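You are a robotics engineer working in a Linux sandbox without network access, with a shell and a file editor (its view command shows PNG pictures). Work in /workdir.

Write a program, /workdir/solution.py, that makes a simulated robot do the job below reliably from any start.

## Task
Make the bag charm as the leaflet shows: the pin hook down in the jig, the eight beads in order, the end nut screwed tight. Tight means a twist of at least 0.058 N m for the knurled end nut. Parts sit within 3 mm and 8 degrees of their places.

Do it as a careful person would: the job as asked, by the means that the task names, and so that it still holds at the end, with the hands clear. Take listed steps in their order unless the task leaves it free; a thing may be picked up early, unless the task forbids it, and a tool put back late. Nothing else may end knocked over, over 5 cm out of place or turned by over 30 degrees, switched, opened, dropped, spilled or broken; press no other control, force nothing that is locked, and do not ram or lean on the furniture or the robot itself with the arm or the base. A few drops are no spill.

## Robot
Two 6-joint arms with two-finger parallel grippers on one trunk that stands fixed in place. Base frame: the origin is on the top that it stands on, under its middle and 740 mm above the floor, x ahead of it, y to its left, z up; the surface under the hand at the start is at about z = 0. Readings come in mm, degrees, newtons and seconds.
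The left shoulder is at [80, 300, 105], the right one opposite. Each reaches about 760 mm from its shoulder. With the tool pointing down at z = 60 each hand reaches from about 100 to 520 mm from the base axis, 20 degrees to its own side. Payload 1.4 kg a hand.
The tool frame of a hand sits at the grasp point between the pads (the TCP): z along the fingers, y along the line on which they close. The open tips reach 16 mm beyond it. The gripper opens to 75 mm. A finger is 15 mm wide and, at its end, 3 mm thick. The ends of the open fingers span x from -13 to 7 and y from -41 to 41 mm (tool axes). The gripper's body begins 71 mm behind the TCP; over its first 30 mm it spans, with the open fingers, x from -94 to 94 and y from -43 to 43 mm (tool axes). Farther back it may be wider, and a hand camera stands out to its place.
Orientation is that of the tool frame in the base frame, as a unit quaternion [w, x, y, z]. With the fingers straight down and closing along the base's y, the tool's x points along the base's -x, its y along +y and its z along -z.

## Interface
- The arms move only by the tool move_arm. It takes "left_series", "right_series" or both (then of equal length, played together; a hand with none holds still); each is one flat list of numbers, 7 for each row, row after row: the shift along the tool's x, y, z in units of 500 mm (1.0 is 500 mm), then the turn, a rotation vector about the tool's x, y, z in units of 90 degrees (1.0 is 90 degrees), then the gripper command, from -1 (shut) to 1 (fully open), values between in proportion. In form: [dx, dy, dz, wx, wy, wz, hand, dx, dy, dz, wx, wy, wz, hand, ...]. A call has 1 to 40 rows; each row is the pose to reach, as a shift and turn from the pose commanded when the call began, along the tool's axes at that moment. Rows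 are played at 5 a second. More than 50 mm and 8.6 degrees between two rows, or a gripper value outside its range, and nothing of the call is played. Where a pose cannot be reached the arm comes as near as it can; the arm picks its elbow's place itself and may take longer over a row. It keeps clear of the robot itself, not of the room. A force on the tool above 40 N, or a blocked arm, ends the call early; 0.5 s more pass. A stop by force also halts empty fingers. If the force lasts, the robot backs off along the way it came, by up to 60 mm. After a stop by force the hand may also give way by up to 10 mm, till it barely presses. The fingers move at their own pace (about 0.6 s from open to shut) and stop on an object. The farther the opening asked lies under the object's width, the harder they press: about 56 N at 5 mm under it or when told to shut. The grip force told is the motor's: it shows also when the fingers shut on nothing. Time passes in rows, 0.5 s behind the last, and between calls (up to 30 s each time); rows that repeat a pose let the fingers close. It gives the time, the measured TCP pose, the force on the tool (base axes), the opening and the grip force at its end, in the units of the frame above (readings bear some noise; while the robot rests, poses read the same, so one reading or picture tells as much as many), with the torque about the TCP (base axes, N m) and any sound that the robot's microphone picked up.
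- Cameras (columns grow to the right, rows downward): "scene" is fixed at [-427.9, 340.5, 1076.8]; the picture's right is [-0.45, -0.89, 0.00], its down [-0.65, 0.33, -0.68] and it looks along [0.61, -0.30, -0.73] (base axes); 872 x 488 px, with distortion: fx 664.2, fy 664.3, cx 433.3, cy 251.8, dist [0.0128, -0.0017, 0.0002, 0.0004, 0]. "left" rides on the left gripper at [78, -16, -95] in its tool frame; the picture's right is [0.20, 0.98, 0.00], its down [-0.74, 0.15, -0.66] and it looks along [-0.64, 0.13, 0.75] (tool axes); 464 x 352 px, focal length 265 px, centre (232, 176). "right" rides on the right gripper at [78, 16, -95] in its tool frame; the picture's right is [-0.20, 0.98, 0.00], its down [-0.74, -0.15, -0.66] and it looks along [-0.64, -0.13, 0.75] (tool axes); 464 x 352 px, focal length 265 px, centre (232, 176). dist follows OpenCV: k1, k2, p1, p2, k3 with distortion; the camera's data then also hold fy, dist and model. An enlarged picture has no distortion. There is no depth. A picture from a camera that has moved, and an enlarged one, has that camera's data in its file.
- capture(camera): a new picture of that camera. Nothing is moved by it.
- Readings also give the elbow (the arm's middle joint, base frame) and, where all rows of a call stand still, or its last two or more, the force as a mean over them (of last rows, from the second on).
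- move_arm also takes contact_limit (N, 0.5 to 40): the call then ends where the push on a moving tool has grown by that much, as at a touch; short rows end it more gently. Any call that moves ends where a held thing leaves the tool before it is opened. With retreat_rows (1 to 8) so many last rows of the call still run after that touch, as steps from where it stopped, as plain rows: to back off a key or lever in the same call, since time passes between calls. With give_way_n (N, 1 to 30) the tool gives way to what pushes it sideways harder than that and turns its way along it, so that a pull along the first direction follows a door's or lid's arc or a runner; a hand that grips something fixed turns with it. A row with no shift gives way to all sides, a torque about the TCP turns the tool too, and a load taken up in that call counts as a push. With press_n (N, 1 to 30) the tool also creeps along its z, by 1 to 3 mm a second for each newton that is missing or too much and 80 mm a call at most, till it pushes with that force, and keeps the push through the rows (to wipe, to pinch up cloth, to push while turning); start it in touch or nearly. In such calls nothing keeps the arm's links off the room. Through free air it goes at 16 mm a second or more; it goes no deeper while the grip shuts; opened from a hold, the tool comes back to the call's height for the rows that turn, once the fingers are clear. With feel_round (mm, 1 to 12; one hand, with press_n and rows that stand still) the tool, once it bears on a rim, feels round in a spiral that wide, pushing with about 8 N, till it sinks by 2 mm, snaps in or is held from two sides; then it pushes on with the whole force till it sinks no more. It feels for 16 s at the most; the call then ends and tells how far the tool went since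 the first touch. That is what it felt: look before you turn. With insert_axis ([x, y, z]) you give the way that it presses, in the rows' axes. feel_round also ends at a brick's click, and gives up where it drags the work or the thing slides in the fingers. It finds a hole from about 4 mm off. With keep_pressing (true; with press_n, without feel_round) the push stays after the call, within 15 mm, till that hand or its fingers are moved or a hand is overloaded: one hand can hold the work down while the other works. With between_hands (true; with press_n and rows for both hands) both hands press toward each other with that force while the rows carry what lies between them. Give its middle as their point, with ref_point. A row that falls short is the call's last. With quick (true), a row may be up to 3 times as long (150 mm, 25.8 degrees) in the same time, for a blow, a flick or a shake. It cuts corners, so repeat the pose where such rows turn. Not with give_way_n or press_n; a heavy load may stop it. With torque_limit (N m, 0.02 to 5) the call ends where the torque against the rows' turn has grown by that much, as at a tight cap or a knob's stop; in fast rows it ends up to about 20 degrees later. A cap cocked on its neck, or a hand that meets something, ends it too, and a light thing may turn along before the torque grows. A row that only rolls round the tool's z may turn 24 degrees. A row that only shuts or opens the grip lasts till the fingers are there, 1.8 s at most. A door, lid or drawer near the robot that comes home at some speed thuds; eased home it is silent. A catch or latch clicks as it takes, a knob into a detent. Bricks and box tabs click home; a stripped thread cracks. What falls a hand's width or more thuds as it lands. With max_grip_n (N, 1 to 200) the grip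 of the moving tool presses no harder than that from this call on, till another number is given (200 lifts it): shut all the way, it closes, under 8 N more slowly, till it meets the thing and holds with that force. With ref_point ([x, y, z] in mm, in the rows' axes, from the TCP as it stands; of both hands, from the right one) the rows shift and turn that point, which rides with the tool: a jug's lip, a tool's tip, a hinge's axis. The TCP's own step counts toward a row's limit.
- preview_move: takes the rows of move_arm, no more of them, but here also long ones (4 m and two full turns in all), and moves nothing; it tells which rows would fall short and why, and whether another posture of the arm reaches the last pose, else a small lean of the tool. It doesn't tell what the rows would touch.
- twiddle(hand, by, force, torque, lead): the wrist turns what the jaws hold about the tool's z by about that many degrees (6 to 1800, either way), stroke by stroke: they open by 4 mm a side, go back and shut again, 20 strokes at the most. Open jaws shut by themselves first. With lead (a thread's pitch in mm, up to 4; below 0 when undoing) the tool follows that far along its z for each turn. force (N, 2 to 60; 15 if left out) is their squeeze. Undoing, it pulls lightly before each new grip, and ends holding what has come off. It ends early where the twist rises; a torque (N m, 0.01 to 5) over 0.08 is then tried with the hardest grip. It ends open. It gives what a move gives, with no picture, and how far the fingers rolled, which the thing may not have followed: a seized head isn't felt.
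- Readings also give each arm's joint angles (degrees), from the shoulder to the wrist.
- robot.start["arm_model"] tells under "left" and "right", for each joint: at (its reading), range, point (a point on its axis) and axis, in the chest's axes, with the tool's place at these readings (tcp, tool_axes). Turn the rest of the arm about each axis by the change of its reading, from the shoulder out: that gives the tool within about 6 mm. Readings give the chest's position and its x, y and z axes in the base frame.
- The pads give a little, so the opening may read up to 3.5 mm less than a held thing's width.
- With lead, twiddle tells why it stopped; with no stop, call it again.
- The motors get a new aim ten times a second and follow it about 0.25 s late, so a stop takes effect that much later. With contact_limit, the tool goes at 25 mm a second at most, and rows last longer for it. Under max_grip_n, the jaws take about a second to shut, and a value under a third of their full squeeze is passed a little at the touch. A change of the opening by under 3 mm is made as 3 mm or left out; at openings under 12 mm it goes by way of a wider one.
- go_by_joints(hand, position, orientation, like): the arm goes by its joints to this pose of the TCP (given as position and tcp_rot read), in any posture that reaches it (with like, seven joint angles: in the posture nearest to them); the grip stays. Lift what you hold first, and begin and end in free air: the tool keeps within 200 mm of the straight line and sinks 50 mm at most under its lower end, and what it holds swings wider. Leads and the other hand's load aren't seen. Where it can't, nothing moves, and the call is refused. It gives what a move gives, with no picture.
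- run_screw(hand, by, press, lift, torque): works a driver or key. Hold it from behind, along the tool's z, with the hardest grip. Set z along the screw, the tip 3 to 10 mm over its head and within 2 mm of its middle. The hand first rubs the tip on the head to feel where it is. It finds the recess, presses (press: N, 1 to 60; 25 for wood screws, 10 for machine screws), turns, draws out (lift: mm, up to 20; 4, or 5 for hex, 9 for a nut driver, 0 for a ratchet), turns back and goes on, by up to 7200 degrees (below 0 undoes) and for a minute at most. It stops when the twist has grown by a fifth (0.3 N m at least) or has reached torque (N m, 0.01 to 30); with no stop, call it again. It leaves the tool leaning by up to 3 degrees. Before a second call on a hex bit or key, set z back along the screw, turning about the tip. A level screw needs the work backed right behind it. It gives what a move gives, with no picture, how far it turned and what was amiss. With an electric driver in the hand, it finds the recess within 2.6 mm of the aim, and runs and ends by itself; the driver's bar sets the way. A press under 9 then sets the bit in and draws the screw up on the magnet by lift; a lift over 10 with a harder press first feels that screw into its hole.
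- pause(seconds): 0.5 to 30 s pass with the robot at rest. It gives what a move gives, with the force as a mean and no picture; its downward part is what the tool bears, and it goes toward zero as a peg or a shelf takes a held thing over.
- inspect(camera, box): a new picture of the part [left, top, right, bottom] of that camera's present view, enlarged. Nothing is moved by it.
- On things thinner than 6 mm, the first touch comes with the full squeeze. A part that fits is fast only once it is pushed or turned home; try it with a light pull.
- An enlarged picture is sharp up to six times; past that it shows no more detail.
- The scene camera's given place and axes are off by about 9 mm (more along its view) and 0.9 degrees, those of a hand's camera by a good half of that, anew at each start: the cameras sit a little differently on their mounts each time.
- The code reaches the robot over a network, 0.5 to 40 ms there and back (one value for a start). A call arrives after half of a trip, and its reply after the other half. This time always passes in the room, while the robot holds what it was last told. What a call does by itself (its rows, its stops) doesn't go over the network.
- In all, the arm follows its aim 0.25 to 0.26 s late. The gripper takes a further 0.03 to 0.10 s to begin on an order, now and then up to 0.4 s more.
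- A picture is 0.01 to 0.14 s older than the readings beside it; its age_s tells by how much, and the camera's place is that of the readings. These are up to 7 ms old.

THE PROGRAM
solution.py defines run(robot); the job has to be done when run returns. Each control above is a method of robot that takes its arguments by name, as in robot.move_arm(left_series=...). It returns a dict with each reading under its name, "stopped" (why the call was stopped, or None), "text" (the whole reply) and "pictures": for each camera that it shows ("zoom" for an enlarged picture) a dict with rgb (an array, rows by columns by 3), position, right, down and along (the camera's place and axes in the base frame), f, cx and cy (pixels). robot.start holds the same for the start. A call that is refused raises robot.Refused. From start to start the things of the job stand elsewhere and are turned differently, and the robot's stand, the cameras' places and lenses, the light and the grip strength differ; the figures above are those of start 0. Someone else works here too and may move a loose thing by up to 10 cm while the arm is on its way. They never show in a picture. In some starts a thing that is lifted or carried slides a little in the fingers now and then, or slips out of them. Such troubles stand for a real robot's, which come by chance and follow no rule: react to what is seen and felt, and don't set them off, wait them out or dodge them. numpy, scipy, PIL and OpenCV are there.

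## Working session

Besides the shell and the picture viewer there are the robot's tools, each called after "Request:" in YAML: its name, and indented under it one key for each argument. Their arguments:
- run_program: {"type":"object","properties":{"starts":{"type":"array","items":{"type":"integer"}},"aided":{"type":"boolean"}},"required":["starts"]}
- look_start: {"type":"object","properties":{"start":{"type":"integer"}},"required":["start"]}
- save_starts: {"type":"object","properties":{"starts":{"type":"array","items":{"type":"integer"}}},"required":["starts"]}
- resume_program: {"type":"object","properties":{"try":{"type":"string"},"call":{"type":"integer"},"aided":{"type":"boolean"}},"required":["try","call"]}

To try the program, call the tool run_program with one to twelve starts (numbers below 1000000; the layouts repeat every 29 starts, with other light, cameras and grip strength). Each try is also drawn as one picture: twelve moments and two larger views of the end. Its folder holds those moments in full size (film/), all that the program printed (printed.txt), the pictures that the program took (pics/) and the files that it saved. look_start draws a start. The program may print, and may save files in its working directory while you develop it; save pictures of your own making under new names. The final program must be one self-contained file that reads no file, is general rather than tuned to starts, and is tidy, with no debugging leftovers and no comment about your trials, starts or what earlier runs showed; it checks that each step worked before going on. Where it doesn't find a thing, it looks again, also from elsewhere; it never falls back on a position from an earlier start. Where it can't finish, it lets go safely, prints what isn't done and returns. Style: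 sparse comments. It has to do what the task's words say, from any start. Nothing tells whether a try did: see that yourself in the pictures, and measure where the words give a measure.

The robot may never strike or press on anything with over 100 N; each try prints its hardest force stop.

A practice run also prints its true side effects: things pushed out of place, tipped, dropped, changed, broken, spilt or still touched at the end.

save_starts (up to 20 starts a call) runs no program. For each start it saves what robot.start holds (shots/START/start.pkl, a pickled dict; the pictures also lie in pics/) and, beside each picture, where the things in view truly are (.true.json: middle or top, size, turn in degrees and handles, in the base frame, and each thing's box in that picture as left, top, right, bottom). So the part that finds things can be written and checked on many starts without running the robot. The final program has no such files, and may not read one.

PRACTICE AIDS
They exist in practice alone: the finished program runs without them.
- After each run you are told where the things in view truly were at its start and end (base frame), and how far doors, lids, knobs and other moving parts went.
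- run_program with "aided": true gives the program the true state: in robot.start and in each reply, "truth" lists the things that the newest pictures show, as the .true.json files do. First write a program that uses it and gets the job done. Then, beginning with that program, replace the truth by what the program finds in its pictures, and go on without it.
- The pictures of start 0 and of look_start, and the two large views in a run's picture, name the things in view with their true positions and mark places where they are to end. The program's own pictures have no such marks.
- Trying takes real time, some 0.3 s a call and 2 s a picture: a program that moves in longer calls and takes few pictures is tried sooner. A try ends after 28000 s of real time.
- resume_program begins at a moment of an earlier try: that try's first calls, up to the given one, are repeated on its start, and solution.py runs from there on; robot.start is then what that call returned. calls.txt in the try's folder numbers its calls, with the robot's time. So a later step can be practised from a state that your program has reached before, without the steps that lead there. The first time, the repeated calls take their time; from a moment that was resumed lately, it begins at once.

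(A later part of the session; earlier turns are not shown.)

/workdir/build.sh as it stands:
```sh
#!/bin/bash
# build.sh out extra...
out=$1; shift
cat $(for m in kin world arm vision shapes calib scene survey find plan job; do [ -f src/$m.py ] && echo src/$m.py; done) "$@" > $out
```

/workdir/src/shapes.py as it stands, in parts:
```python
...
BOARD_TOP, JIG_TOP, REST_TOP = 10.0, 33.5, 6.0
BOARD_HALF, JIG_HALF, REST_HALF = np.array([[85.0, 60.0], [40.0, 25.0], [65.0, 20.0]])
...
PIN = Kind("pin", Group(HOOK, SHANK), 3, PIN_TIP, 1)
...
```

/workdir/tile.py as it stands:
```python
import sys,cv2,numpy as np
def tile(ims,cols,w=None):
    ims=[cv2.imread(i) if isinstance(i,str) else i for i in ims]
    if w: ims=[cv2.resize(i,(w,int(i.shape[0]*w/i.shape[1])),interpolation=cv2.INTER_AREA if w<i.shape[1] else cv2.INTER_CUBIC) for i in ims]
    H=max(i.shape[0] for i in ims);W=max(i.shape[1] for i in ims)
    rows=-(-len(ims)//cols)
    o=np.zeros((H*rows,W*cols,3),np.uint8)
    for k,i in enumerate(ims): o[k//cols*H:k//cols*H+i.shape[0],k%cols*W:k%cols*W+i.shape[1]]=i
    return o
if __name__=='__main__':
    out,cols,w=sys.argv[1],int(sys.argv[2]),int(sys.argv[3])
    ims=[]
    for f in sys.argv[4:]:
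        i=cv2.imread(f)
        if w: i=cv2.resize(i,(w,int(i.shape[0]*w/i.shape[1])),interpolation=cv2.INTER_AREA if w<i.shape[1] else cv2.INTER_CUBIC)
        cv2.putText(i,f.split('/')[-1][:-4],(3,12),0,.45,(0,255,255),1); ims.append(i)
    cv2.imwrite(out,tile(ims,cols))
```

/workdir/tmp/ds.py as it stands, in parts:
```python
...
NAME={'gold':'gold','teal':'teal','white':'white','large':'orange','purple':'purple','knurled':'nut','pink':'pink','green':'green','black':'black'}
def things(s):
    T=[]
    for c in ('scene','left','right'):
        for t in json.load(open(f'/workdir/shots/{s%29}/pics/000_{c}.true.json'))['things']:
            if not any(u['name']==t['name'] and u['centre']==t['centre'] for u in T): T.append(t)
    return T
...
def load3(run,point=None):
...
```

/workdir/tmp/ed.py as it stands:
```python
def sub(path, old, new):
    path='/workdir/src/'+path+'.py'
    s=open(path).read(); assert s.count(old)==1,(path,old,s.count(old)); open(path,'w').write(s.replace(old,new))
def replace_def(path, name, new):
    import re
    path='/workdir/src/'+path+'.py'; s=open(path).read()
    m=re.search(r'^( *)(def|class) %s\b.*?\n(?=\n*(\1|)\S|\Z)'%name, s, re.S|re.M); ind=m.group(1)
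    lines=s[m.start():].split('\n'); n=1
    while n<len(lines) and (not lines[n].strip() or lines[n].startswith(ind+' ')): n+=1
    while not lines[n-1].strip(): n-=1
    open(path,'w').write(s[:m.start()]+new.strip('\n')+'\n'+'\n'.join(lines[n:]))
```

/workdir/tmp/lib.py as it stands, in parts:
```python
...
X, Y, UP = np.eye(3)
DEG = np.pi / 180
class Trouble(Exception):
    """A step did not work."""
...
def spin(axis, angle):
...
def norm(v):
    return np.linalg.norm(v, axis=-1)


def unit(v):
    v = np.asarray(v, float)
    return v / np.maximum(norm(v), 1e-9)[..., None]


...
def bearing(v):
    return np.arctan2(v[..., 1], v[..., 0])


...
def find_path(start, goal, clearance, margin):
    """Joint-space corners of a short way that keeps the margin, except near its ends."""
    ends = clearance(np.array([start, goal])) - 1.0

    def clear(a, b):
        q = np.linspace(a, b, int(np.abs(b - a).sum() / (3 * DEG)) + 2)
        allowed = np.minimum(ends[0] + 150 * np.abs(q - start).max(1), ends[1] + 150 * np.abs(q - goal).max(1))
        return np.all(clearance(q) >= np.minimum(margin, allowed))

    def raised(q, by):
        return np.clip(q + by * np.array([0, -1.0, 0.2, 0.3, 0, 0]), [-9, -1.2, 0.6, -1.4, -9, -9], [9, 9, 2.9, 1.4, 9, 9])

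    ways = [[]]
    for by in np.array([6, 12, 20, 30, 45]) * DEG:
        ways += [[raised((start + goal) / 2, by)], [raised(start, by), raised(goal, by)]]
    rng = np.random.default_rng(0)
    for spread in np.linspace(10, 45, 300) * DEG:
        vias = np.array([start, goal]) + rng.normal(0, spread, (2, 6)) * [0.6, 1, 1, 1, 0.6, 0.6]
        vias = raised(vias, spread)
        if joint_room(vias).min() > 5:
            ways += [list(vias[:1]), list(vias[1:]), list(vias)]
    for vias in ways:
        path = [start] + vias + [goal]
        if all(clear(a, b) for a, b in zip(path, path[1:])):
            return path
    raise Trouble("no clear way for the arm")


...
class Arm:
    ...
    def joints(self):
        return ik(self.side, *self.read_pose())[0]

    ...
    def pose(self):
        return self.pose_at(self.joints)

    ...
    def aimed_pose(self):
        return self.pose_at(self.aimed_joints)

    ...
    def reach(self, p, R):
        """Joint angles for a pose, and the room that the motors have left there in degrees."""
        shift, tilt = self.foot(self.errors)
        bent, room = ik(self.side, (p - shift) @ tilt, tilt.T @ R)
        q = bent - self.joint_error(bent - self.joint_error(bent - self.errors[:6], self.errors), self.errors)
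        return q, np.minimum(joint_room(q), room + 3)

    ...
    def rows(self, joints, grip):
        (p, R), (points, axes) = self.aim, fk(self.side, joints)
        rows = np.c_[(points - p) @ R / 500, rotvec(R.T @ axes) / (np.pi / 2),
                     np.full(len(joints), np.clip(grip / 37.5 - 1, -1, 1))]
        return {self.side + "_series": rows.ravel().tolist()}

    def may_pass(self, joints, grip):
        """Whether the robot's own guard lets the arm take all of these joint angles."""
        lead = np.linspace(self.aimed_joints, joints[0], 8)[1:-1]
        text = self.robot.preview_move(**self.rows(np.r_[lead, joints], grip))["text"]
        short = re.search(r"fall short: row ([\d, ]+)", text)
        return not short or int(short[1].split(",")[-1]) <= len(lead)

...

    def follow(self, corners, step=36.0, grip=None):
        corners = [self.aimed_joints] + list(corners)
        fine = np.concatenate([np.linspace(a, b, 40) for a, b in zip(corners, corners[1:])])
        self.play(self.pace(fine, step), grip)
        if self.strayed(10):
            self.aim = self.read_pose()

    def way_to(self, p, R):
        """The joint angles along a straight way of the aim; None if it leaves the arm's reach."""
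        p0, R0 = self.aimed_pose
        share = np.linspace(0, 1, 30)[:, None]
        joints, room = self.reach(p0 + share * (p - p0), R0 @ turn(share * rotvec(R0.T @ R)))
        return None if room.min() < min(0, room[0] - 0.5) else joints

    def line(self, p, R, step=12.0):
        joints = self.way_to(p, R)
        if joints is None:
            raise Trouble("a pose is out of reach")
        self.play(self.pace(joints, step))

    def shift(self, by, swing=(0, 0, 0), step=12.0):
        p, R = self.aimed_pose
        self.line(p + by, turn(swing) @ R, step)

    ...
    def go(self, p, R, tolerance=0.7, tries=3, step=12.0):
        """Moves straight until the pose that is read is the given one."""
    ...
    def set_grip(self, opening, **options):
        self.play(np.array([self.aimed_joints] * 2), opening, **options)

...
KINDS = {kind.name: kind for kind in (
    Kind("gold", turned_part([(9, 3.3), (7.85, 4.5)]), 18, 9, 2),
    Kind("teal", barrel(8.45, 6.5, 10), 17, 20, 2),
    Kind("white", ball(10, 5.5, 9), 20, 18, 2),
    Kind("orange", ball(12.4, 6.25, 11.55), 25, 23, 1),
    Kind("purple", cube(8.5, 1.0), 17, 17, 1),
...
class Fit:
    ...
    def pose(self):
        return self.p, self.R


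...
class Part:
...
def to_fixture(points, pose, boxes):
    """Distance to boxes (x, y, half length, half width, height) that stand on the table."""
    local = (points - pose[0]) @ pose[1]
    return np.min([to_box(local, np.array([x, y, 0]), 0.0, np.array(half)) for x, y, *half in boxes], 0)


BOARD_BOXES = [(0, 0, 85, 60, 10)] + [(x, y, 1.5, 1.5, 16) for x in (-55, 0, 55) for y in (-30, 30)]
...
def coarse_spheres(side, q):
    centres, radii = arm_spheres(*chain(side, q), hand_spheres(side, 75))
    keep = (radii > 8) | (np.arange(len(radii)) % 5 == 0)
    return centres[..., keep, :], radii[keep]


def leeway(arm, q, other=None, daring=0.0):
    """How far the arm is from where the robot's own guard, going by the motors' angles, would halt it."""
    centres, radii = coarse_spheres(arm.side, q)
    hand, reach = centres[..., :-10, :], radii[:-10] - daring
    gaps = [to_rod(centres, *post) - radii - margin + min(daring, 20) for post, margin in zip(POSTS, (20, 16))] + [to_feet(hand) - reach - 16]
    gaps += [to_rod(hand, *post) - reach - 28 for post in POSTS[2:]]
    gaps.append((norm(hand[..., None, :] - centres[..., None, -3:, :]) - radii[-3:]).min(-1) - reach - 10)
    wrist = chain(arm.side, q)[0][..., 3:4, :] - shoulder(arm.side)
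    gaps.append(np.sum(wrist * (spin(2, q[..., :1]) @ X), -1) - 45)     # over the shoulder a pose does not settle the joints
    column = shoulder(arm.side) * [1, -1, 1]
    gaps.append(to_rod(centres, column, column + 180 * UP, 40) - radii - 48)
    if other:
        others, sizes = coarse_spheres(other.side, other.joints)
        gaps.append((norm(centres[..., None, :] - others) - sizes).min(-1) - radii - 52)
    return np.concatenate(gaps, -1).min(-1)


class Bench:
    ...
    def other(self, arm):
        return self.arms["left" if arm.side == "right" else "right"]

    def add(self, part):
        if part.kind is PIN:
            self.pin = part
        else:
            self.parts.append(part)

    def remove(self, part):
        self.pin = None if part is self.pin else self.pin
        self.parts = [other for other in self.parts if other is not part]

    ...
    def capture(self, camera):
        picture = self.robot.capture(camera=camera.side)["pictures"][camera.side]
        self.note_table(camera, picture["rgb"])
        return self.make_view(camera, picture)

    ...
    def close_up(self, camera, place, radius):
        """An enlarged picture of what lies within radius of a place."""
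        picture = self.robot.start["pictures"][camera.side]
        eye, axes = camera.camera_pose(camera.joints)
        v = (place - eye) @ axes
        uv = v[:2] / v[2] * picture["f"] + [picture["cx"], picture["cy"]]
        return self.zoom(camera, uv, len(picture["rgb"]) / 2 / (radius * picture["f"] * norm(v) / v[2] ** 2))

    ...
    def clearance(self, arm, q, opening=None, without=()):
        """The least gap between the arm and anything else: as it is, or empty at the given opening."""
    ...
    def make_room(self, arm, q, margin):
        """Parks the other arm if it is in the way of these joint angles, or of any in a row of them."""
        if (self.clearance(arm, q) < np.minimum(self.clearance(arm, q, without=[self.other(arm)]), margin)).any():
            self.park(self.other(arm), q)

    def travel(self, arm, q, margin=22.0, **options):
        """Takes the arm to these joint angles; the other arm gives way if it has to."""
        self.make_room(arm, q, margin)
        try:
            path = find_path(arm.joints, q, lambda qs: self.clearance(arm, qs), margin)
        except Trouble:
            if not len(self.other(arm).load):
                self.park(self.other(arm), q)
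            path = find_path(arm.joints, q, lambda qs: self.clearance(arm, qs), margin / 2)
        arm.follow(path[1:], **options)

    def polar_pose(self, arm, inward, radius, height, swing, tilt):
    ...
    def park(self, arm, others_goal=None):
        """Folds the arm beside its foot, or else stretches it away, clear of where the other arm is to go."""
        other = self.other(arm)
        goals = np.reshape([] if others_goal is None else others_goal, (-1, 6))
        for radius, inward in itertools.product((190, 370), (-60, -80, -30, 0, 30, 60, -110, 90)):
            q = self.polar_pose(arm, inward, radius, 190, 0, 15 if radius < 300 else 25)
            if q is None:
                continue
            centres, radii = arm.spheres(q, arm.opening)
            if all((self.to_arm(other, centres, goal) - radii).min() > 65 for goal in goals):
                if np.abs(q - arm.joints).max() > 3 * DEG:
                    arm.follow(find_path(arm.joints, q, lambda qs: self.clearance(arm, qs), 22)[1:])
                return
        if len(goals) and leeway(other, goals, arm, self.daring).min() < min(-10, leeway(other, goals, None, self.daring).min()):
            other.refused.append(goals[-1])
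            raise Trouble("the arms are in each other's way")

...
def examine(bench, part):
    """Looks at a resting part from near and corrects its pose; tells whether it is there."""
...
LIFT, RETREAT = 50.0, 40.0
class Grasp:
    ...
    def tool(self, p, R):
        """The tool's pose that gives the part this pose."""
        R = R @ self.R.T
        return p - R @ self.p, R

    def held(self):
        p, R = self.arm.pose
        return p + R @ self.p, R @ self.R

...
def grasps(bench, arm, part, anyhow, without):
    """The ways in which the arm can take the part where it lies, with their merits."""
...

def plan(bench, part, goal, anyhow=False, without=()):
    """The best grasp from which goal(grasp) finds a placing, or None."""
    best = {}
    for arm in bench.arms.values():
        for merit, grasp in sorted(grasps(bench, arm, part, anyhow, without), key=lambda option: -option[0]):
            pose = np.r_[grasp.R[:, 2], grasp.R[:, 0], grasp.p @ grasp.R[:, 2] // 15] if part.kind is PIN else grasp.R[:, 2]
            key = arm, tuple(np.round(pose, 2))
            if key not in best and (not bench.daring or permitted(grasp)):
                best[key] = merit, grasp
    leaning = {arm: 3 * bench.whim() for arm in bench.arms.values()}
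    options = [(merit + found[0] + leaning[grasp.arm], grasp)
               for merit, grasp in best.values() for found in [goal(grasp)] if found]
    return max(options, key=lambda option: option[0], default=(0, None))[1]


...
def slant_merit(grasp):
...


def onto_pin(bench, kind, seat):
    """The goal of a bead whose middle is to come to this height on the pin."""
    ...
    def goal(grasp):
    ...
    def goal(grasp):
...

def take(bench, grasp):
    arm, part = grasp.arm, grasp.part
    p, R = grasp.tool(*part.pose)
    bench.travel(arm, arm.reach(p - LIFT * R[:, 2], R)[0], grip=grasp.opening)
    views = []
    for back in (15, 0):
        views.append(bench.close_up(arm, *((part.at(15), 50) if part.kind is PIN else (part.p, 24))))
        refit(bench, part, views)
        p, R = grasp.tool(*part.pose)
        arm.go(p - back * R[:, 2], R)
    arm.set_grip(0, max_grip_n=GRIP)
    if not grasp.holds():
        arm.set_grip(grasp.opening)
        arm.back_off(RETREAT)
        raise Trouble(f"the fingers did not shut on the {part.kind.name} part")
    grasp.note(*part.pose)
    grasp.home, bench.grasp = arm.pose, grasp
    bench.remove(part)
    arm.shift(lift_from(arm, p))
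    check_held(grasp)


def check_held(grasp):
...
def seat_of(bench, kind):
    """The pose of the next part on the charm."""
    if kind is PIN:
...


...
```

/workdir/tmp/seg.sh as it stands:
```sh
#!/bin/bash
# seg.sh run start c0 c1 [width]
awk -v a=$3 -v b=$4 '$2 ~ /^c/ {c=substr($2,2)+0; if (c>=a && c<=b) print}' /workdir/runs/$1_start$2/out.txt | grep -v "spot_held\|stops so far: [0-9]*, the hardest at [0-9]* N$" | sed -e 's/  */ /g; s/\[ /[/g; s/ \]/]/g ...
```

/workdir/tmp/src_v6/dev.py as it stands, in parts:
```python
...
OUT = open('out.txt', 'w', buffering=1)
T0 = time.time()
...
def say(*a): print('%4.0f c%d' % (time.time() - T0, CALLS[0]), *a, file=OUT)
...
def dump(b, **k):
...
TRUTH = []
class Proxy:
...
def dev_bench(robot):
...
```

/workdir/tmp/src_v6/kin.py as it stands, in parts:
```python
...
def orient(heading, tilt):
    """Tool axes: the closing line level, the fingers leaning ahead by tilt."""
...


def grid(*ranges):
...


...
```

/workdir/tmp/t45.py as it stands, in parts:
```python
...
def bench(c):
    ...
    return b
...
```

View /workdir/tmp/o.png

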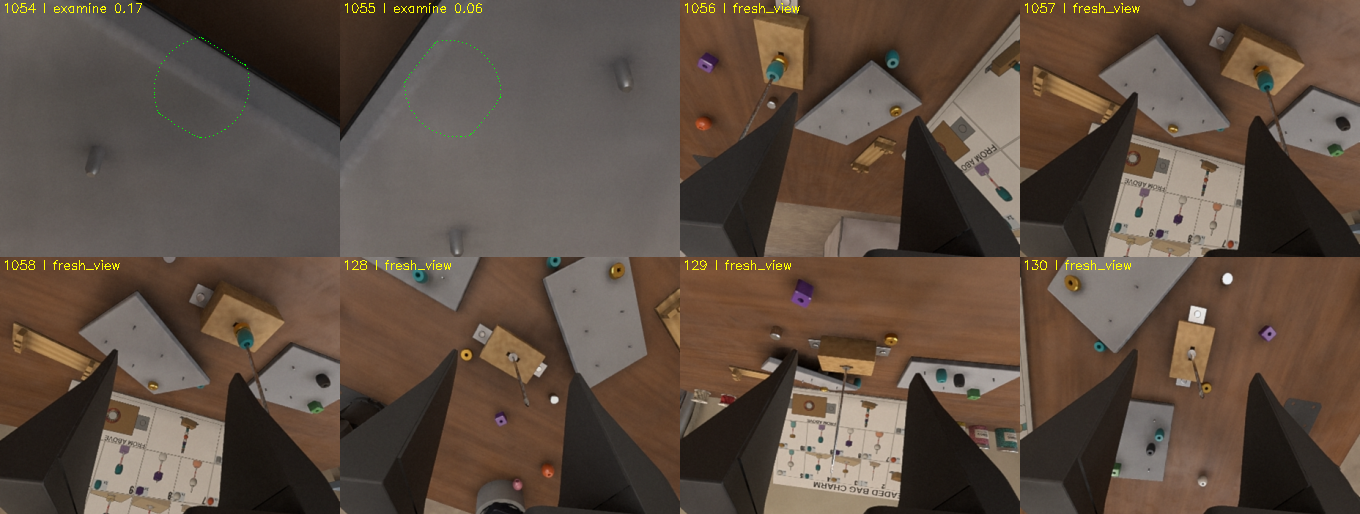

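View /workdir/runs/032_start178/film.png

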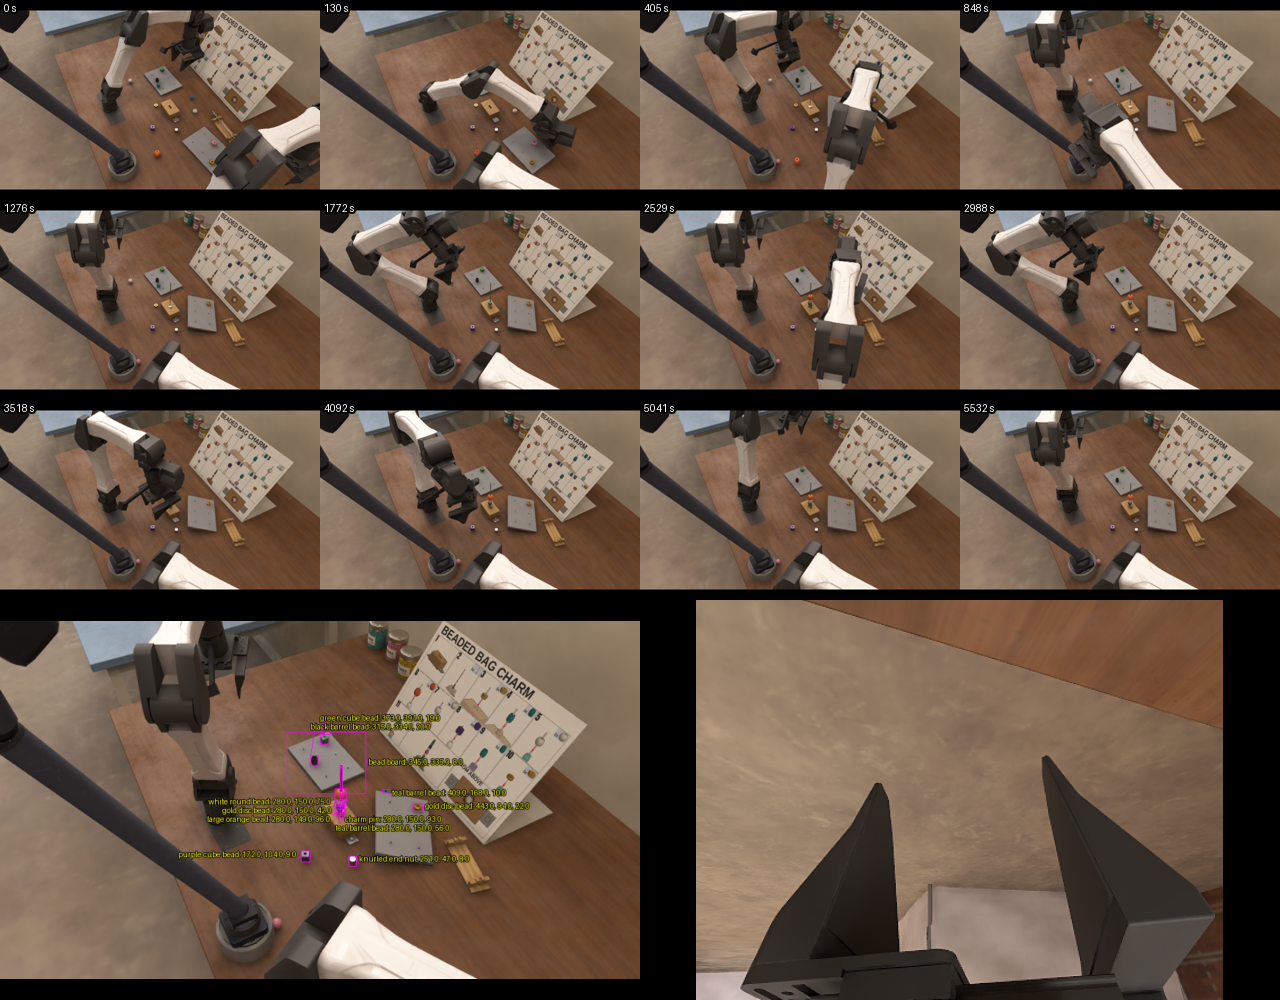

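```bash
cd /workdir; python tmp/show.py w340 032_178 120-127; cd tmp; python - <<'EOF'
from ds import *
for s in range(29):
    T=things(s); B=[t for t in T if t['name']=='bead board']; out=[]
    for t in T:
        if t['name'].split()[0] in NAME:
            for bd in B:
                d=(np.array(t['centre'])-bd['centre'])@spin(2,bd['yaw']*DEG)
                if abs(d[0])<90 and abs(d[1])<90 and t['centre'][2]>13: out.append('%s(%.0f,%.0f) z%.0f t%.0f'%(t['name'].split()[0],d[0],d[1],t['centre'][2],t['tilt']))
    print(s,' '.join(o for o in out if o[:4] not in('pink','gree','blac')))
EOF
```

```text
0 
1 
2 purple(72,11) z19 t0 knurled(-67,19) z18 t0
3 
4 teal(34,-42) z20 t0 gold(52,-33) z16 t0
5 
6 gold(48,-3) z15 t0
7 knurled(-63,39) z18 t0
8 
9 
10 gold(-62,20) z15 t0
11 
12 teal(45,57) z20 t0
13 
14 
15 
16 
17 
18 large(-72,-25) z22 t0
19 
20 teal(50,-21) z20 t0
21 large(47,-15) z22 t0 purple(61,-15) z19 t0
22 teal(17,55) z20 t0
23 
24 
25 
26 
27 
28 
```

View /workdir/tmp/o.png

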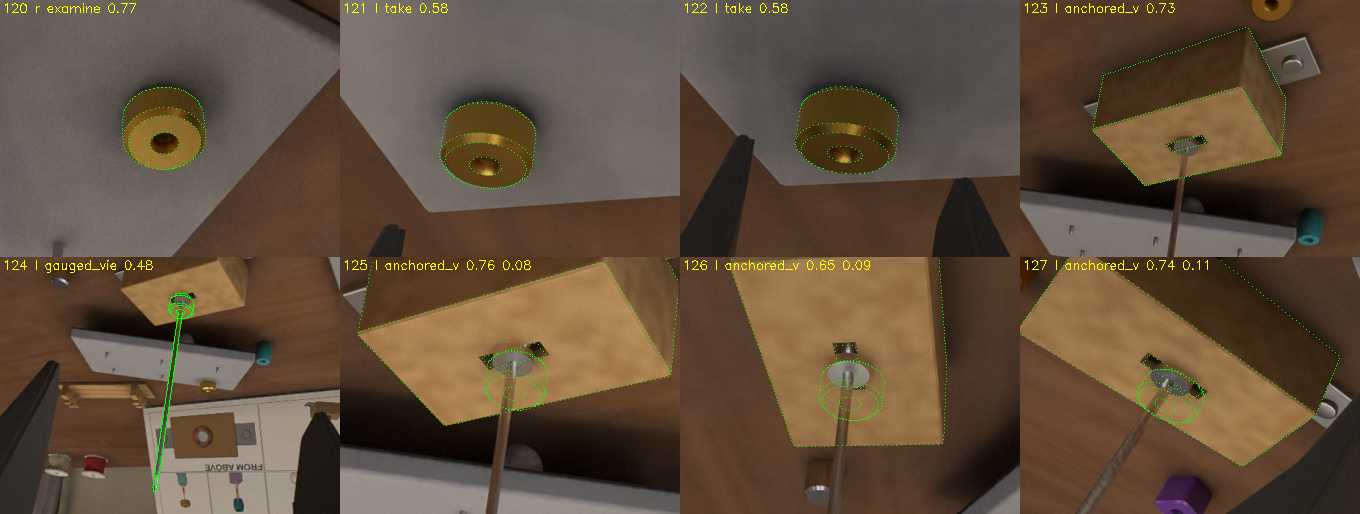

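```bash
cd /workdir; rm -rf runs/032_start178/pics; cp -r src tmp/src_v7
PYTHONPATH=tmp python - <<'EOF'
from ed import *
sub('scene','''    def travel(self, arm, q, margin=22.0, **options):
        """Takes the arm to these joint angles; the other arm gives way if it has to."""
        self.make_room(arm, q, margin)
        try:
            path = find_path(arm.joints, q, lambda qs: self.clearance(arm, qs), margin)
        except Trouble:
            if not len(self.other(arm).load):
                self.park(self.other(arm), q)
            path = find_path(arm.joints, q, lambda qs: self.clearance(arm, qs), margin / 2)
        arm.follow(path[1:], **options)
''','''    def travel(self, arm, q, margin=22.0, grip=None):
        """Takes the arm to these joint angles and sets its grip there; the other arm gives way if it has to."""
        def way(margin):
            return find_path(arm.joints, q, lambda qs: self.clearance(arm, qs), margin)

        self.make_room(arm, q, margin)
        path = way(margin)
        if path is None and not len(self.other(arm).load):
            self.park(self.other(arm), q)
            path = way(margin)
        if path is None:
            margin /= 2
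            path = way(margin)
        if path is None:
            raise Trouble("no clear way for the arm")
        arm.follow(path[1:], min(1.7 * margin, 36.0), arm.grip if grip is None else min(grip, arm.grip))
        if grip is not None and grip > arm.grip:
            arm.set_grip(grip)
''')
sub('scene','''                if np.abs(q - arm.joints).max() > 3 * DEG:
                    arm.follow(find_path(arm.joints, q, lambda qs: self.clearance(arm, qs), 22)[1:])
                return
''','''                if np.abs(q - arm.joints).max() < 3 * DEG or self.steer(arm, q, 22.0) or self.steer(arm, q, 11.0):
                    return
                raise Trouble("no clear way for the arm")
''')
sub('scene','''    def travel(self, arm, q, margin=22.0, grip=None):
        """Takes the arm to these joint angles and sets its grip there; the other arm gives way if it has to."""
        def way(margin):
            return find_path(arm.joints, q, lambda qs: self.clearance(arm, qs), margin)

        self.make_room(arm, q, margin)
        path = way(margin)
        if path is None and not len(self.other(arm).load):
            self.park(self.other(arm), q)
            path = way(margin)
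        if path is None:
            margin /= 2
            path = way(margin)
        if path is None:
            raise Trouble("no clear way for the arm")
        arm.follow(path[1:], min(1.7 * margin, 36.0), arm.grip if grip is None else min(grip, arm.grip))
        if grip is not None and grip > arm.grip:
            arm.set_grip(grip)
''','''    def steer(self, arm, q, margin, grip=75):
        """Takes the arm to these joint angles if a way keeps the margin, slower on a tight one; the grip may narrow."""
        path = find_path(arm.joints, q, lambda qs: self.clearance(arm, qs), margin)
        if path:
            arm.follow(path[1:], min(1.7 * margin, 36.0), min(grip, arm.grip))
        return bool(path)

    def travel(self, arm, q, margin=22.0, grip=None):
        """Takes the arm to these joint angles and this grip; the other arm gives way if it has to."""
        grip = arm.grip if grip is None else grip
        self.make_room(arm, q, margin)
        if not self.steer(arm, q, margin, grip):
            if not len(self.other(arm).load):
                self.park(self.other(arm), q)
            if not any(self.steer(arm, q, share * margin, grip) for share in (0.8, 0.5)):
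                raise Trouble("no clear way for the arm")
        if grip > arm.grip:
            arm.set_grip(grip)
''')
sub('world','''    raise Trouble("no clear way for the arm")
''','''    return None
''')
sub('world','''that keeps the margin, except near its ends."""''','''that keeps the margin, except near its ends; None if there is none."""''')
sub('arm','''    def follow(self, corners, step=36.0, grip=None):''','''    def follow(self, corners, step, grip):''')
sub('arm','''        lead = np.linspace(self.aimed_joints, joints[0], 8)[1:-1]
''','''        count = min(int(np.abs(joints[0] - self.aimed_joints).max() / (6 * DEG)), 30)
        lead = np.linspace(self.aimed_joints, joints[0], count + 2)[1:-1]
''')
EOF
grep -n "find_path\|\.follow(" src/{scene,job,find,plan,survey,arm}.py
cat >> src/full.py <<'EOF'
class OutOfTime(BaseException): pass
_getattr=Proxy.__getattr__
def capped(self,name):
    if time.time()-T0>globals().get('CAP',2700): say('MISHAP OUT OF TIME'); raise OutOfTime()
    return _getattr(self,name)
Proxy.__getattr__=capped
def run(robot):
    b=dev_bench(robot)
    try: globals().get('experiment',finish)(b)
    except (Exception,OutOfTime) as e: say(traceback.format_exc()[-1500:]); print('FAILED',e)
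    import resource; say('END rss',resource.getrusage(0).ru_maxrss/1e3,'cpu',time.process_time())
    dump(b)
EOF
cat > src/exp16.py <<'EOF'
def tell(b,tag):
    b.robot.capture(camera='scene')
    say(tag,' | '.join('%s %s y%.0f t%.0f'%(t['name'][:6],np.array(t['centre']),t['yaw'],t['tilt']) for t in TRUTH if t['name'].split()[0] in('gold','bead') and t['centre'][1]<0))
def experiment(b):
    part=min([p for p in b.parts if p.kind.name=='gold'],key=lambda p:p.p[1]); examine(b,part)
    for p,R in b.boards: say('local',(part.p-p)@R)
    board=min(b.boards,key=lambda pose:norm(pose[0]-part.p)); peg=min((board[0]+board[1]@[x,y,0] for x,y,*_ in BOARD_BOXES[1:]),key=lambda q:norm(q-part.p))
    off=(peg-part.p)*[1,1,0]; say('off',off)
    global lift_from
    grasp=plan(b,part,lambda g:(slant_merit(g)+(g.arm.side=='right'),))
    lift_from=lambda arm,p:3*UP
    tell(b,'before'); take(b,grasp); arm=grasp.arm; tell(b,'3 up'); say(arm.reading['right_force'])
    arm.shift(7*UP); tell(b,'10 up'); say(arm.reading['right_force'])
    b.robot.pause(seconds=5); tell(b,'waited')
    p,R=arm.aimed_pose; c=p+R@grasp.p+off
    for k in range(6):
        for a in (25,-25,0):
            S=spin(2,a*DEG); arm.line(c+S@(p-c),S@R); 
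            if k==0: tell(b,'turned %d'%a)
        tell(b,'twisted'); b.close_up(arm,grasp.held()[0],40)
EOF
python tmp/resume.py 032_178 stand_pin1 src/full.py src/exp16.py
```

```text
src/scene.py:236:        path = find_path(arm.joints, q, lambda qs: self.clearance(arm, qs), margin)
src/scene.py:238:            arm.follow(path[1:], min(1.7 * margin, 36.0), min(grip, arm.grip))
032_start178 call 172
```

Request:
resume_program:
  try: "032_start178"
  call: 172
  aided: true

```text
start 178: the program ran to its end; ended at 225 s after 50 calls; force stops 0; side effects: bc bead7 is still touched; picture: runs/033_start178/film.png
truly, at the start (base frame, mm): charm pin middle [428.0, -34.0, 22.0], turned -2.0 degrees; gold disc bead middle [241.0, 207.0, 5.0], turned -151.0 degrees; teal barrel bead middle [405.0, 166.0, 10.0], turned 170.0 degrees; white round bead middle [203.0, 403.0, 9.0], turned 9.0 degrees; large orange bead middle [134.0, -11.0, 12.0], turned 4.0 degrees; white round bead middle [373.0, 95.0, 9.0], turned 38.0 degrees; purple cube bead middle [172.0, 104.0, 9.0], turned 148.0 degrees; teal barrel bead middle [304.0, 300.0, 20.0], turned -38.0 degrees; gold disc bead middle [291.0, -139.0, 16.0], turned -95.0 degrees; knurled end nut middle [251.0, 47.0, 8.0], turned 66.0 degrees; bead board middle [345.0, 335.0, 8.0], turned -88.0 degrees; black barrel bead middle [315.0, 334.0, 20.0], turned -88.0 degrees; green cube bead middle [373.0, 391.0, 19.0], turned -88.0 degrees; leaflet middle [614.0, 163.0, 133.0], turned -91.0 degrees; pink round bead middle [345.0, -79.0, 19.0], turned -82.0 degrees; bead board middle [316.0, -83.0, 8.0], turned -82.0 degrees
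truly, at the end (base frame, mm): charm pin middle [280.0, 150.0, 93.0], turned -90.0 degrees; gold disc bead middle [241.0, 207.0, 5.0], turned -151.0 degrees; teal barrel bead middle [405.0, 166.0, 10.0], turned 170.0 degrees; white round bead middle [203.0, 403.0, 9.0], turned 9.0 degrees; large orange bead middle [134.0, -11.0, 12.0], turned 4.0 degrees; white round bead middle [373.0, 95.0, 9.0], turned 38.0 degrees; purple cube bead middle [172.0, 104.0, 9.0], turned 148.0 degrees; teal barrel bead middle [304.0, 300.0, 20.0], turned -38.0 degrees; gold disc bead middle [293.0, -133.0, 23.0], turned -90.0 degrees; knurled end nut middle [251.0, 47.0, 8.0], turned 66.0 degrees; bead board middle [313.0, -76.0, 12.0], turned -77.0 degrees; pink round bead middle [342.0, -68.0, 23.0], turned -80.0 degrees; pin rest middle [435.0, -40.0, 13.0], turned -92.0 degrees; black barrel bead middle [315.0, 334.0, 20.0], turned -88.0 degrees; bead board middle [345.0, 335.0, 8.0], turned -88.0 degrees; green cube bead middle [373.0, 391.0, 19.0], turned -88.0 degrees
```

```bash
cd /workdir; tmp/seg.sh 033 178 0 999 200; python tmp/show.py w340 033_178 0-7
```

```text
 104 c174 examine(gold@[293.4 -137.6 15.2] z[0. 0. 1.]) -> True
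 104 c174 local [-471.22 69.1 14.52]
 104 c174 local [-51.13 30.58 14.52]
 104 c174 off [1.13 -3.75 -0.]
 107 c174 plan(gold@[294. -136.9 14.5] z[0. 0. 1.]) -> grasp(right hp[1.4 0. 14.8] axis[-0.42 0. -0.91] open34)
 109 c175 before gold d [291. -139. 16.] y-95 t0 | bead b [316. -83. 8.] y-82 t0
 111 c177 refit(gold@[294. -136.9 14.5] z[0. 0. 1.] (v1)) -> None
 113 c180 go right [289.9 -147.6 42.1] err [0.1 -0.6 -0.4] F [-0.3, 1.3, 0.4] open 34.1
 113 c181 refit(gold@[294.4 -137.2 14.5] z[0. 0. 1.] (v1,v2)) -> None
 114 c182 go right [291.6 -142.1 29.1] err [-0.5 -0.4 0.1] F [0.8, -0.7, 0.5] open 34.1
 115 c183 shut right 25 -> 16.6
 117 c184 take(grasp(right hp[1.4 0. 14.8] axis[-0.42 0. -0.91] open34)) -> None
 118 c185 3 up gold d [291. -139. 17.] y-94 t0 | bead b [314. -83. 9.] y-81 t1
 118 c185 [0.6, -0.4, -1.3]
 120 c187 10 up gold d [290. -139. 23.] y-91 t1 | bead b [311. -82. 13.] y-78 t3
 120 c187 [-0.2, -0.7, -2.8]
 129 c189 waited gold d [289. -139. 23.] y-89 t2 | bead b [308. -82. 13.] y-76 t3
 132 c191 turned 25 gold d [288. -140. 24.] y-65 t2 | bead b [282. -80. 13.] y-52 t4
 136 c193 turned -25 gold d [291. -139. 23.] y-114 t2 | bead b [333. -94. 13.] y-101 t3
 140 c195 turned 0 gold d [290. -138. 24.] y-93 t2 | bead b [320. -85. 13.] y-88 t3
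 140 c196 twisted gold d [290. -138. 24.] y-93 t2 | bead b [320. -85. 13.] y-88 t3
 151 c201 twisted gold d [291. -138. 24.] y-93 t2 | bead b [321. -85. 13.] y-88 t3
 162 c206 twisted gold d [291. -137. 24.] y-90 t2 | bead b [311. -79. 13.] y-77 t3
 174 c211 twisted gold d [292. -136. 24.] y-90 t2 | bead b [312. -79. 13.] y-77 t3
 183 c216 twisted gold d [293. -135. 24.] y-90 t2 | bead b [313. -78. 13.] y-78 t3
 192 c221 twisted gold d [293. -133. 23.] y-90 t2 | bead b [313. -76. 12.] y-78 t3
 192 c222 END rss 135.352 cpu 4.52639649
```

View /workdir/tmp/o.png

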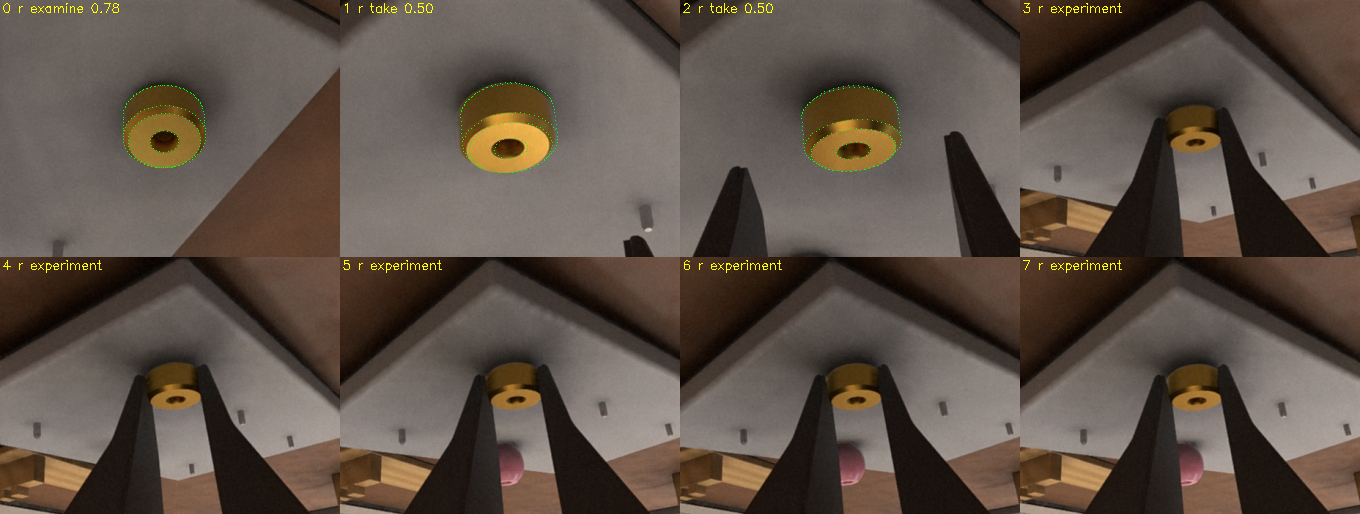

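```bash
cd /workdir; grep -n "def orient" -A8 src/kin.py; grep -n "def grid" -A4 src/kin.py; grep -n "^import\|^from" src/kin.py; grep -n "BOARD_HALF\|BOARD_TOP" src/shapes.py src/vision.py | head -4
PYTHONPATH=tmp python - <<'EOF'
from ed import *
sub('scene','''def leeway(arm, q, other=None, daring=0.0):''','''def between_arms(side, q, others_q):
    """How far two arms are from where the robot's own guard would keep them apart."""
    (centres, radii), (others, sizes) = coarse_spheres(side, q), coarse_spheres(OTHER[side], others_q)
    return ((norm(centres[..., None, :] - others) - sizes).min(-1) - radii).min(-1) - 52


def leeway(arm, q, other=None, daring=0.0):''')
sub('scene','''    if other:
        others, sizes = coarse_spheres(other.side, other.joints)
        gaps.append((norm(centres[..., None, :] - others) - sizes).min(-1) - radii - 52)
    return np.concatenate(gaps, -1).min(-1)
''','''    return np.minimum(np.concatenate(gaps, -1).min(-1), between_arms(arm.side, q, other.joints) if other else np.inf)
''')
sub('scene','''self.arms["left" if arm.side == "right" else "right"]''','''self.arms[OTHER[arm.side]]''')
sub('plan','''def plan(bench, part, goal, anyhow=False, without=()):''','''def propping(bench, grasp):
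    """If the part sits on a board's peg: the leverage and the pose with which the other hand holds the board down."""
    part, helper = grasp.part, bench.other(grasp.arm)
    for centre, axes in bench.boards if part.kind is not PIN and not part.placed else ():
        if to_fixture(part.p * [1, 1, 0], (centre, axes), BOARD_BOXES[1:]) < part.kind.width / 2 - 1.5:
            x, y, heading, tilt = grid(np.arange(-70, 71, 20), np.arange(-45, 46, 15), np.arange(0, 360, 30) * DEG, [25 * DEG, 40 * DEG])
            sides = np.array([X, -X, np.cross(UP, X), np.cross(X, UP)])[:, :2]
            edges = np.repeat(BOARD_HALF, 2)
            leverage = ((edges - np.c_[x, y] @ sides.T) / (edges + 1 - sides @ ((part.p - centre) @ axes)[:2])).min(1)
            R = orient(heading, tilt)
            p = centre + np.c_[x, y, 0 * x + BOARD_TOP + 2] @ axes.T - 16 * R[..., 2]
            q, room = helper.reach(np.array([p, p + RETREAT * UP]), R)
            good = (room > 5).all(0)
            good[good] = between_arms(helper.side, q[0, good], grasp.arm.reach(*grasp.tool(*part.pose))[0]) > 6
            good[good] = bench.clearance(helper, q[:, good] , 0, [grasp.arm, bench.boards[[c is centre for c, _ in bench.boards].index(True)]]).min(0) > 5
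            best = np.argmax(leverage * good - tilt / 9)
            return (leverage[best], p[best], R[best]) if good[best] else (0.0, None, None)
    return None


def plan(bench, part, goal, anyhow=False, without=()):''')
EOF
grep -n "^SIDE" src/kin.py
```

```text
81:def orient(heading, tilt):
82-    """Tool axes: the closing line level, the fingers leaning ahead by tilt."""
83-    return spin(2, heading) @ spin(1, -np.asarray(tilt)) @ DOWN
84-
85-
86-def grid(*ranges):
87-    return [g.ravel() for g in np.meshgrid(*ranges, indexing="ij")]
88-
89-
86:def grid(*ranges):
87-    return [g.ravel() for g in np.meshgrid(*ranges, indexing="ij")]
88-
89-
90-# -------------------------------------------------------------- kinematics
5:import itertools
6:import re
8:import cv2
9:import numpy as np
10:from scipy import ndimage
11:from scipy.optimize import least_squares
12:from scipy.spatial.transform import Rotation
src/shapes.py:170:BOARD_TOP, JIG_TOP, REST_TOP = 10.0, 33.5, 6.0
src/shapes.py:171:BOARD_HALF, JIG_HALF, REST_HALF = np.array([[85.0, 60.0], [40.0, 25.0], [65.0, 20.0]])
src/shapes.py:172:BOARD = block(*BOARD_HALF, BOARD_TOP, 5.0)
14:SIDE = {"left": 1, "right": -1}
```

```bash
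cd /workdir; PYTHONPATH=tmp python - <<'EOF'
from ed import *
sub('kin','''SIDE = {"left": 1, "right": -1}
''','''SIDE = {"left": 1, "right": -1}
OTHER = {"left": "right", "right": "left"}
''')
replace_def('plan','propping','''def pegged_to(bench, part):
    """The board on one of whose pegs a loose bead sits, or None."""
    boards = bench.boards if part.kind is not PIN and not part.placed else []
    return next((board for board in boards if to_fixture(part.p * [1, 1, 0], board, BOARD_BOXES[1:]) < part.kind.width / 2 - 1.5), None)


def propping(bench, grasp, board):
    """The leverage and the pose with which the other hand's shut fingers best hold a board down beside a grasp."""
    helper, (centre, axes) = bench.other(grasp.arm), board
    x, y, heading, tilt = grid(np.arange(-70, 71, 20), np.arange(-45, 46, 15), np.arange(0, 360, 30) * DEG, [25 * DEG, 40 * DEG])
    spots, bead, R = np.c_[x, y], ((grasp.part.p - centre) @ axes)[:2], orient(heading, tilt)
    leverage = np.min([(BOARD_HALF + s * spots) / (BOARD_HALF + s * bead + 1) for s in (-1, 1)], (0, 2))
    p = centre + spots @ axes[:, :2].T + (BOARD_TOP + 3) * UP - 16 * R[..., 2]
    q, room = helper.reach(np.array([p, p + RETREAT * UP]), R)
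    good = (room > 5).all(0)
    good[good] = between_arms(helper.side, q[0, good], grasp.arm.reach(*grasp.tool(*grasp.part.pose))[0]) > 6
    good[good] = bench.clearance(helper, q[:, good], 0, [grasp.arm, board]).min(0) > 5
    best = np.argmax(leverage * good - tilt / 9)
    return (leverage[best], (p[best], R[best])) if good[best] else (0.0, None)
''')
sub('plan','''    options = [(merit + found[0] + leaning[grasp.arm], grasp)
''','''    board = pegged_to(bench, part)
    options = [(merit + found[0] + leaning[grasp.arm] + (9 * propping(bench, grasp, board)[0] if board else 0), grasp)
''')
sub('job','''def take(bench, grasp):''','''def pull_off(bench, grasp, board):
    """Draws a held bead off its peg while the other hand holds the board down."""
    helper, pose = bench.other(grasp.arm), propping(bench, grasp, board)[1]
    if pose is None:
        return
    bench.travel(helper, helper.reach(pose[0] + RETREAT * UP, pose[1])[0], 12.0, grip=0)
    helper.go(*pose, tries=1)
    helper.shift(-14 * UP, step=4.0)
    grasp.arm.set_grip(0, max_grip_n=200)
    grasp.arm.shift(30 * UP, step=3.0)
    helper.shift((RETREAT + 14) * UP)


def take(bench, grasp):''')
sub('job','''    bench.remove(part)
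    arm.shift(lift_from(arm, p))
''','''    bench.remove(part)
    if board := pegged_to(bench, part):
        pull_off(bench, grasp, board)
    arm.shift(lift_from(arm, p))
''')
EOF
cat > src/exp16.py <<'EOF'
def tell(b,tag):
    b.robot.capture(camera='scene')
    say(tag,' | '.join('%s %s y%.0f t%.0f'%(t['name'][:6],np.array(t['centre']),t['yaw'],t['tilt']) for t in TRUTH if t['name'].split()[0] in('gold','bead') and t['centre'][1]<0))
    say('    ',*[(a.pose[0]-a.aimed_pose[0],a.reading[s+'_force'],a.opening) for s,a in b.arms.items()])
def pull_off(bench, grasp, board):
    helper, pose = bench.other(grasp.arm), propping(bench, grasp, board)[1]; say(propping(bench, grasp, board))
    bench.travel(helper, helper.reach(pose[0] + RETREAT * UP, pose[1])[0], 12.0, grip=0)
    helper.go(*pose, tries=1); tell(bench,'near')
    helper.shift(-14 * UP, step=4.0); tell(bench,'pressed')
    grasp.arm.set_grip(0, max_grip_n=200); tell(bench,'hard')
    for k in range(6):
        grasp.arm.shift(5 * UP, step=3.0); tell(bench,'up'); bench.close_up(grasp.arm,grasp.held()[0],40)
    helper.shift((RETREAT + 14) * UP); tell(bench,'off')
def experiment(b):
    part=min([p for p in b.parts if p.kind.name=='gold'],key=lambda p:p.p[1]); examine(b,part)
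    seat=seat_of(b,part.kind)[0]
    grasp=plan(b,part,onto_pin(b, part.kind, (seat - b.pin.p)[2] + 1))
    tell(b,'before'); take(b,grasp); tell(b,'after')
EOF
python tmp/resume.py 032_178 stand_pin1 src/full.py src/exp16.py; ./build.sh tmp/lib.py; cd tmp; export OMP_NUM_THREADS=1 OPENBLAS_NUM_THREADS=1; python - <<'EOF'
from ds import *
b,V=load3('033_178')
part=min([p for p in b.parts if p.kind.name=='gold'],key=lambda p:p.p[1],default=None)
b.parts.append(Part(KINDS['gold'],(np.array([294,-136.9,14.5]),np.eye(3)))); part=b.parts[-1]
seat=seat_of(b,part.kind)[0]; t=time.time()
g=plan(b,part,onto_pin(b, part.kind, (seat - b.pin.p)[2] + 1)); print(time.time()-t,g.arm.side,g.tool(*part.pose),propping(b,g,pegged_to(b,part)))
EOF
```

```text
032_start178 call 172
4.23466157913208 left (array([ 297.09, -131.54,   28.02]), array([[ 0.43,  0.87, -0.25],
       [ 0.75, -0.5 , -0.43],
       [-0.5 ,  0.  , -0.87]])) (0.0, None)
```

```bash
cd /workdir/tmp; export OMP_NUM_THREADS=1 OPENBLAS_NUM_THREADS=1; cat > t51.py <<'EOF'
from ds import *
b,V=load3('033_178')
b.parts.append(Part(KINDS['gold'],(np.array([294,-136.9,14.5]),np.eye(3)))); part=b.parts[-1]
seat=seat_of(b,part.kind)[0]; goal=onto_pin(b, part.kind, (seat - b.pin.p)[2] + 1); board=pegged_to(b,part)
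for arm in b.arms.values():
    seen=set()
    for m,g in sorted(grasps(b,arm,part,False,()),key=lambda o:-o[0]):
        R=g.tool(*part.pose)[1]; k=round(g.R[0,2],2)
        if k in seen: continue
        seen.add(k); f=goal(g); pr=propping(b,g,board)
        print(arm.side,k,'%.0f'%(bearing(-R[:,0])/DEG),round(m,2),f and round(f[0],2),round(pr[0],2),pr[1] and (pr[1][0],pr[1][1][:,2]))
EOF
python t51.py
```

```text
left -0.34 -90 2.46 1.2 0.0 None
left -0.42 -110 2.38 1.47 0.0 None
left -0.26 -60 2.34 None 0.0 None
left -0.5 -120 2.33 1.65 0.0 None
left -0.57 -120 2.29 1.69 0.0 None
left 0.57 50 2.27 0.07 0.0 None
left 0.5 50 2.26 0.17 0.0 None
left 0.42 50 2.25 0.13 0.0 None
left -0.64 -120 2.24 1.62 0.0 None
left 0.34 50 2.24 None 0.0 None
left 0.17 50 2.14 None 0.0 None
left 0.09 180 2.12 None 0.0 None
left 0.26 50 2.11 None 0.0 None
right -0.09 60 2.63 None 0.0 None
right 0.0 140 2.6 None 0.0 None
right -0.17 60 2.57 None 0.0 None
right 0.09 140 2.56 None 0.0 None
right 0.34 -70 2.55 None 0.11 (array([356.42,   2.79,  25.23]), array([-0.32, -0.56, -0.77]))
right 0.42 -80 2.52 None 0.16 (array([359.31, -17.  ,  25.23]), array([-0.32, -0.56, -0.77]))
right -0.26 60 2.51 None 0.0 None
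right 0.17 140 2.51 None 0.0 None
right 0.5 -80 2.5 None 0.26 (array([259.97, -30.01,  25.24]), array([ 0.32, -0.56, -0.77]))
right 0.57 -80 2.47 None 0.26 (array([344.46, -19.17,  25.24]), array([-0.32, -0.56, -0.77]))
right -0.34 60 2.46 None 0.0 None
right 0.26 140 2.45 None 0.0 None
right 0.64 -80 2.45 None 0.4 (array([327.37, -39.75,  25.24]), array([-0.  , -0.64, -0.77]))
right -0.42 60 2.38 None 0.11 (array([356.42,   2.79,  25.23]), array([-0.32, -0.56, -0.77]))
right -0.5 60 2.33 None 0.11 (array([356.42,   2.79,  25.23]), array([-0.32, -0.56, -0.77]))
right -0.57 70 2.29 -0.24 0.11 (array([356.42,   2.79,  25.23]), array([-0.32, -0.56, -0.77]))
right -0.64 70 2.24 0.27 0.16 (array([359.31, -17.  ,  25.23]), array([-0.32, -0.56, -0.77]))
```

```bash
cd /workdir; PYTHONPATH=tmp python - <<'EOF'
from ed import *
sub('plan','[25 * DEG, 40 * DEG])','np.array([-35, 30, 50]) * DEG)')
sub('plan','leverage * good - tilt / 9','leverage * good - np.abs(tilt) / 9')
EOF
./build.sh tmp/lib.py; cd tmp; export OMP_NUM_THREADS=1 OPENBLAS_NUM_THREADS=1; python t51.py | grep right
```

```text
right -0.09 60 2.63 None 0.0 None
right 0.0 140 2.6 None 0.0 None
right -0.17 60 2.57 None 0.0 None
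right 0.09 140 2.56 None 0.0 None
right 0.34 -70 2.55 None 0.16 (array([360.29, -15.29,  23.26]), array([-0.38, -0.66, -0.64]))
right 0.42 -80 2.52 None 0.16 (array([358.75, -17.96,  26.08]), array([-0.29, -0.5 , -0.82]))
right -0.26 60 2.51 None 0.11 (array([357.4 ,   4.5 ,  23.26]), array([-0.38, -0.66, -0.64]))
right 0.17 140 2.51 None 0.0 None
right 0.5 -80 2.5 None 0.26 (array([288.67, -23.96,  23.26]), array([ 0.38, -0.66, -0.64]))
right 0.57 -80 2.47 None 0.26 (array([314.23, -24.46,  26.09]), array([-0.29, -0.5 , -0.82]))
right -0.34 60 2.46 None 0.11 (array([357.4 ,   4.5 ,  23.26]), array([-0.38, -0.66, -0.64]))
right 0.26 140 2.45 None 0.0 None
right 0.64 -80 2.45 None 0.4 (array([268.  , -46.45,  23.27]), array([-0.  , -0.77, -0.64]))
right -0.42 60 2.38 None 0.16 (array([358.75, -17.96,  26.08]), array([-0.29, -0.5 , -0.82]))
right -0.5 60 2.33 None 0.16 (array([358.75, -17.96,  26.08]), array([-0.29, -0.5 , -0.82]))
right -0.57 70 2.29 -0.24 0.33 (array([346.8 , -39.92,  26.09]), array([-0.29, -0.5 , -0.82]))
right -0.64 70 2.24 0.27 0.4 (array([331.96, -42.08,  26.09]), array([-0.29, -0.5 , -0.82]))
```

```bash
cd /workdir; python - <<'EOF'
s=open('src/exp16.py').read()
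s=s.replace('''    bench.travel(helper, helper.reach(pose[0] + RETREAT * UP, pose[1])[0], 12.0, grip=0)
''','''    bench.travel(helper, helper.reach(pose[0] + RETREAT * UP, pose[1])[0], 12.0, grip=0)
    way=unit((grasp.part.p-pose[0])*[1,1,0]); q=helper.reach(pose[0]+np.arange(0,90,6)[:,None]*way,pose[1])[0]
    say(between_arms(helper.side,q,grasp.arm.joints)); say(bench.robot.preview_move(**helper.rows(q,0))['text'][:700])
''')
open('src/exp16.py','w').write(s)
EOF
python tmp/resume.py 032_178 stand_pin1 src/full.py src/exp16.py
```

```text
032_start178 call 172
```

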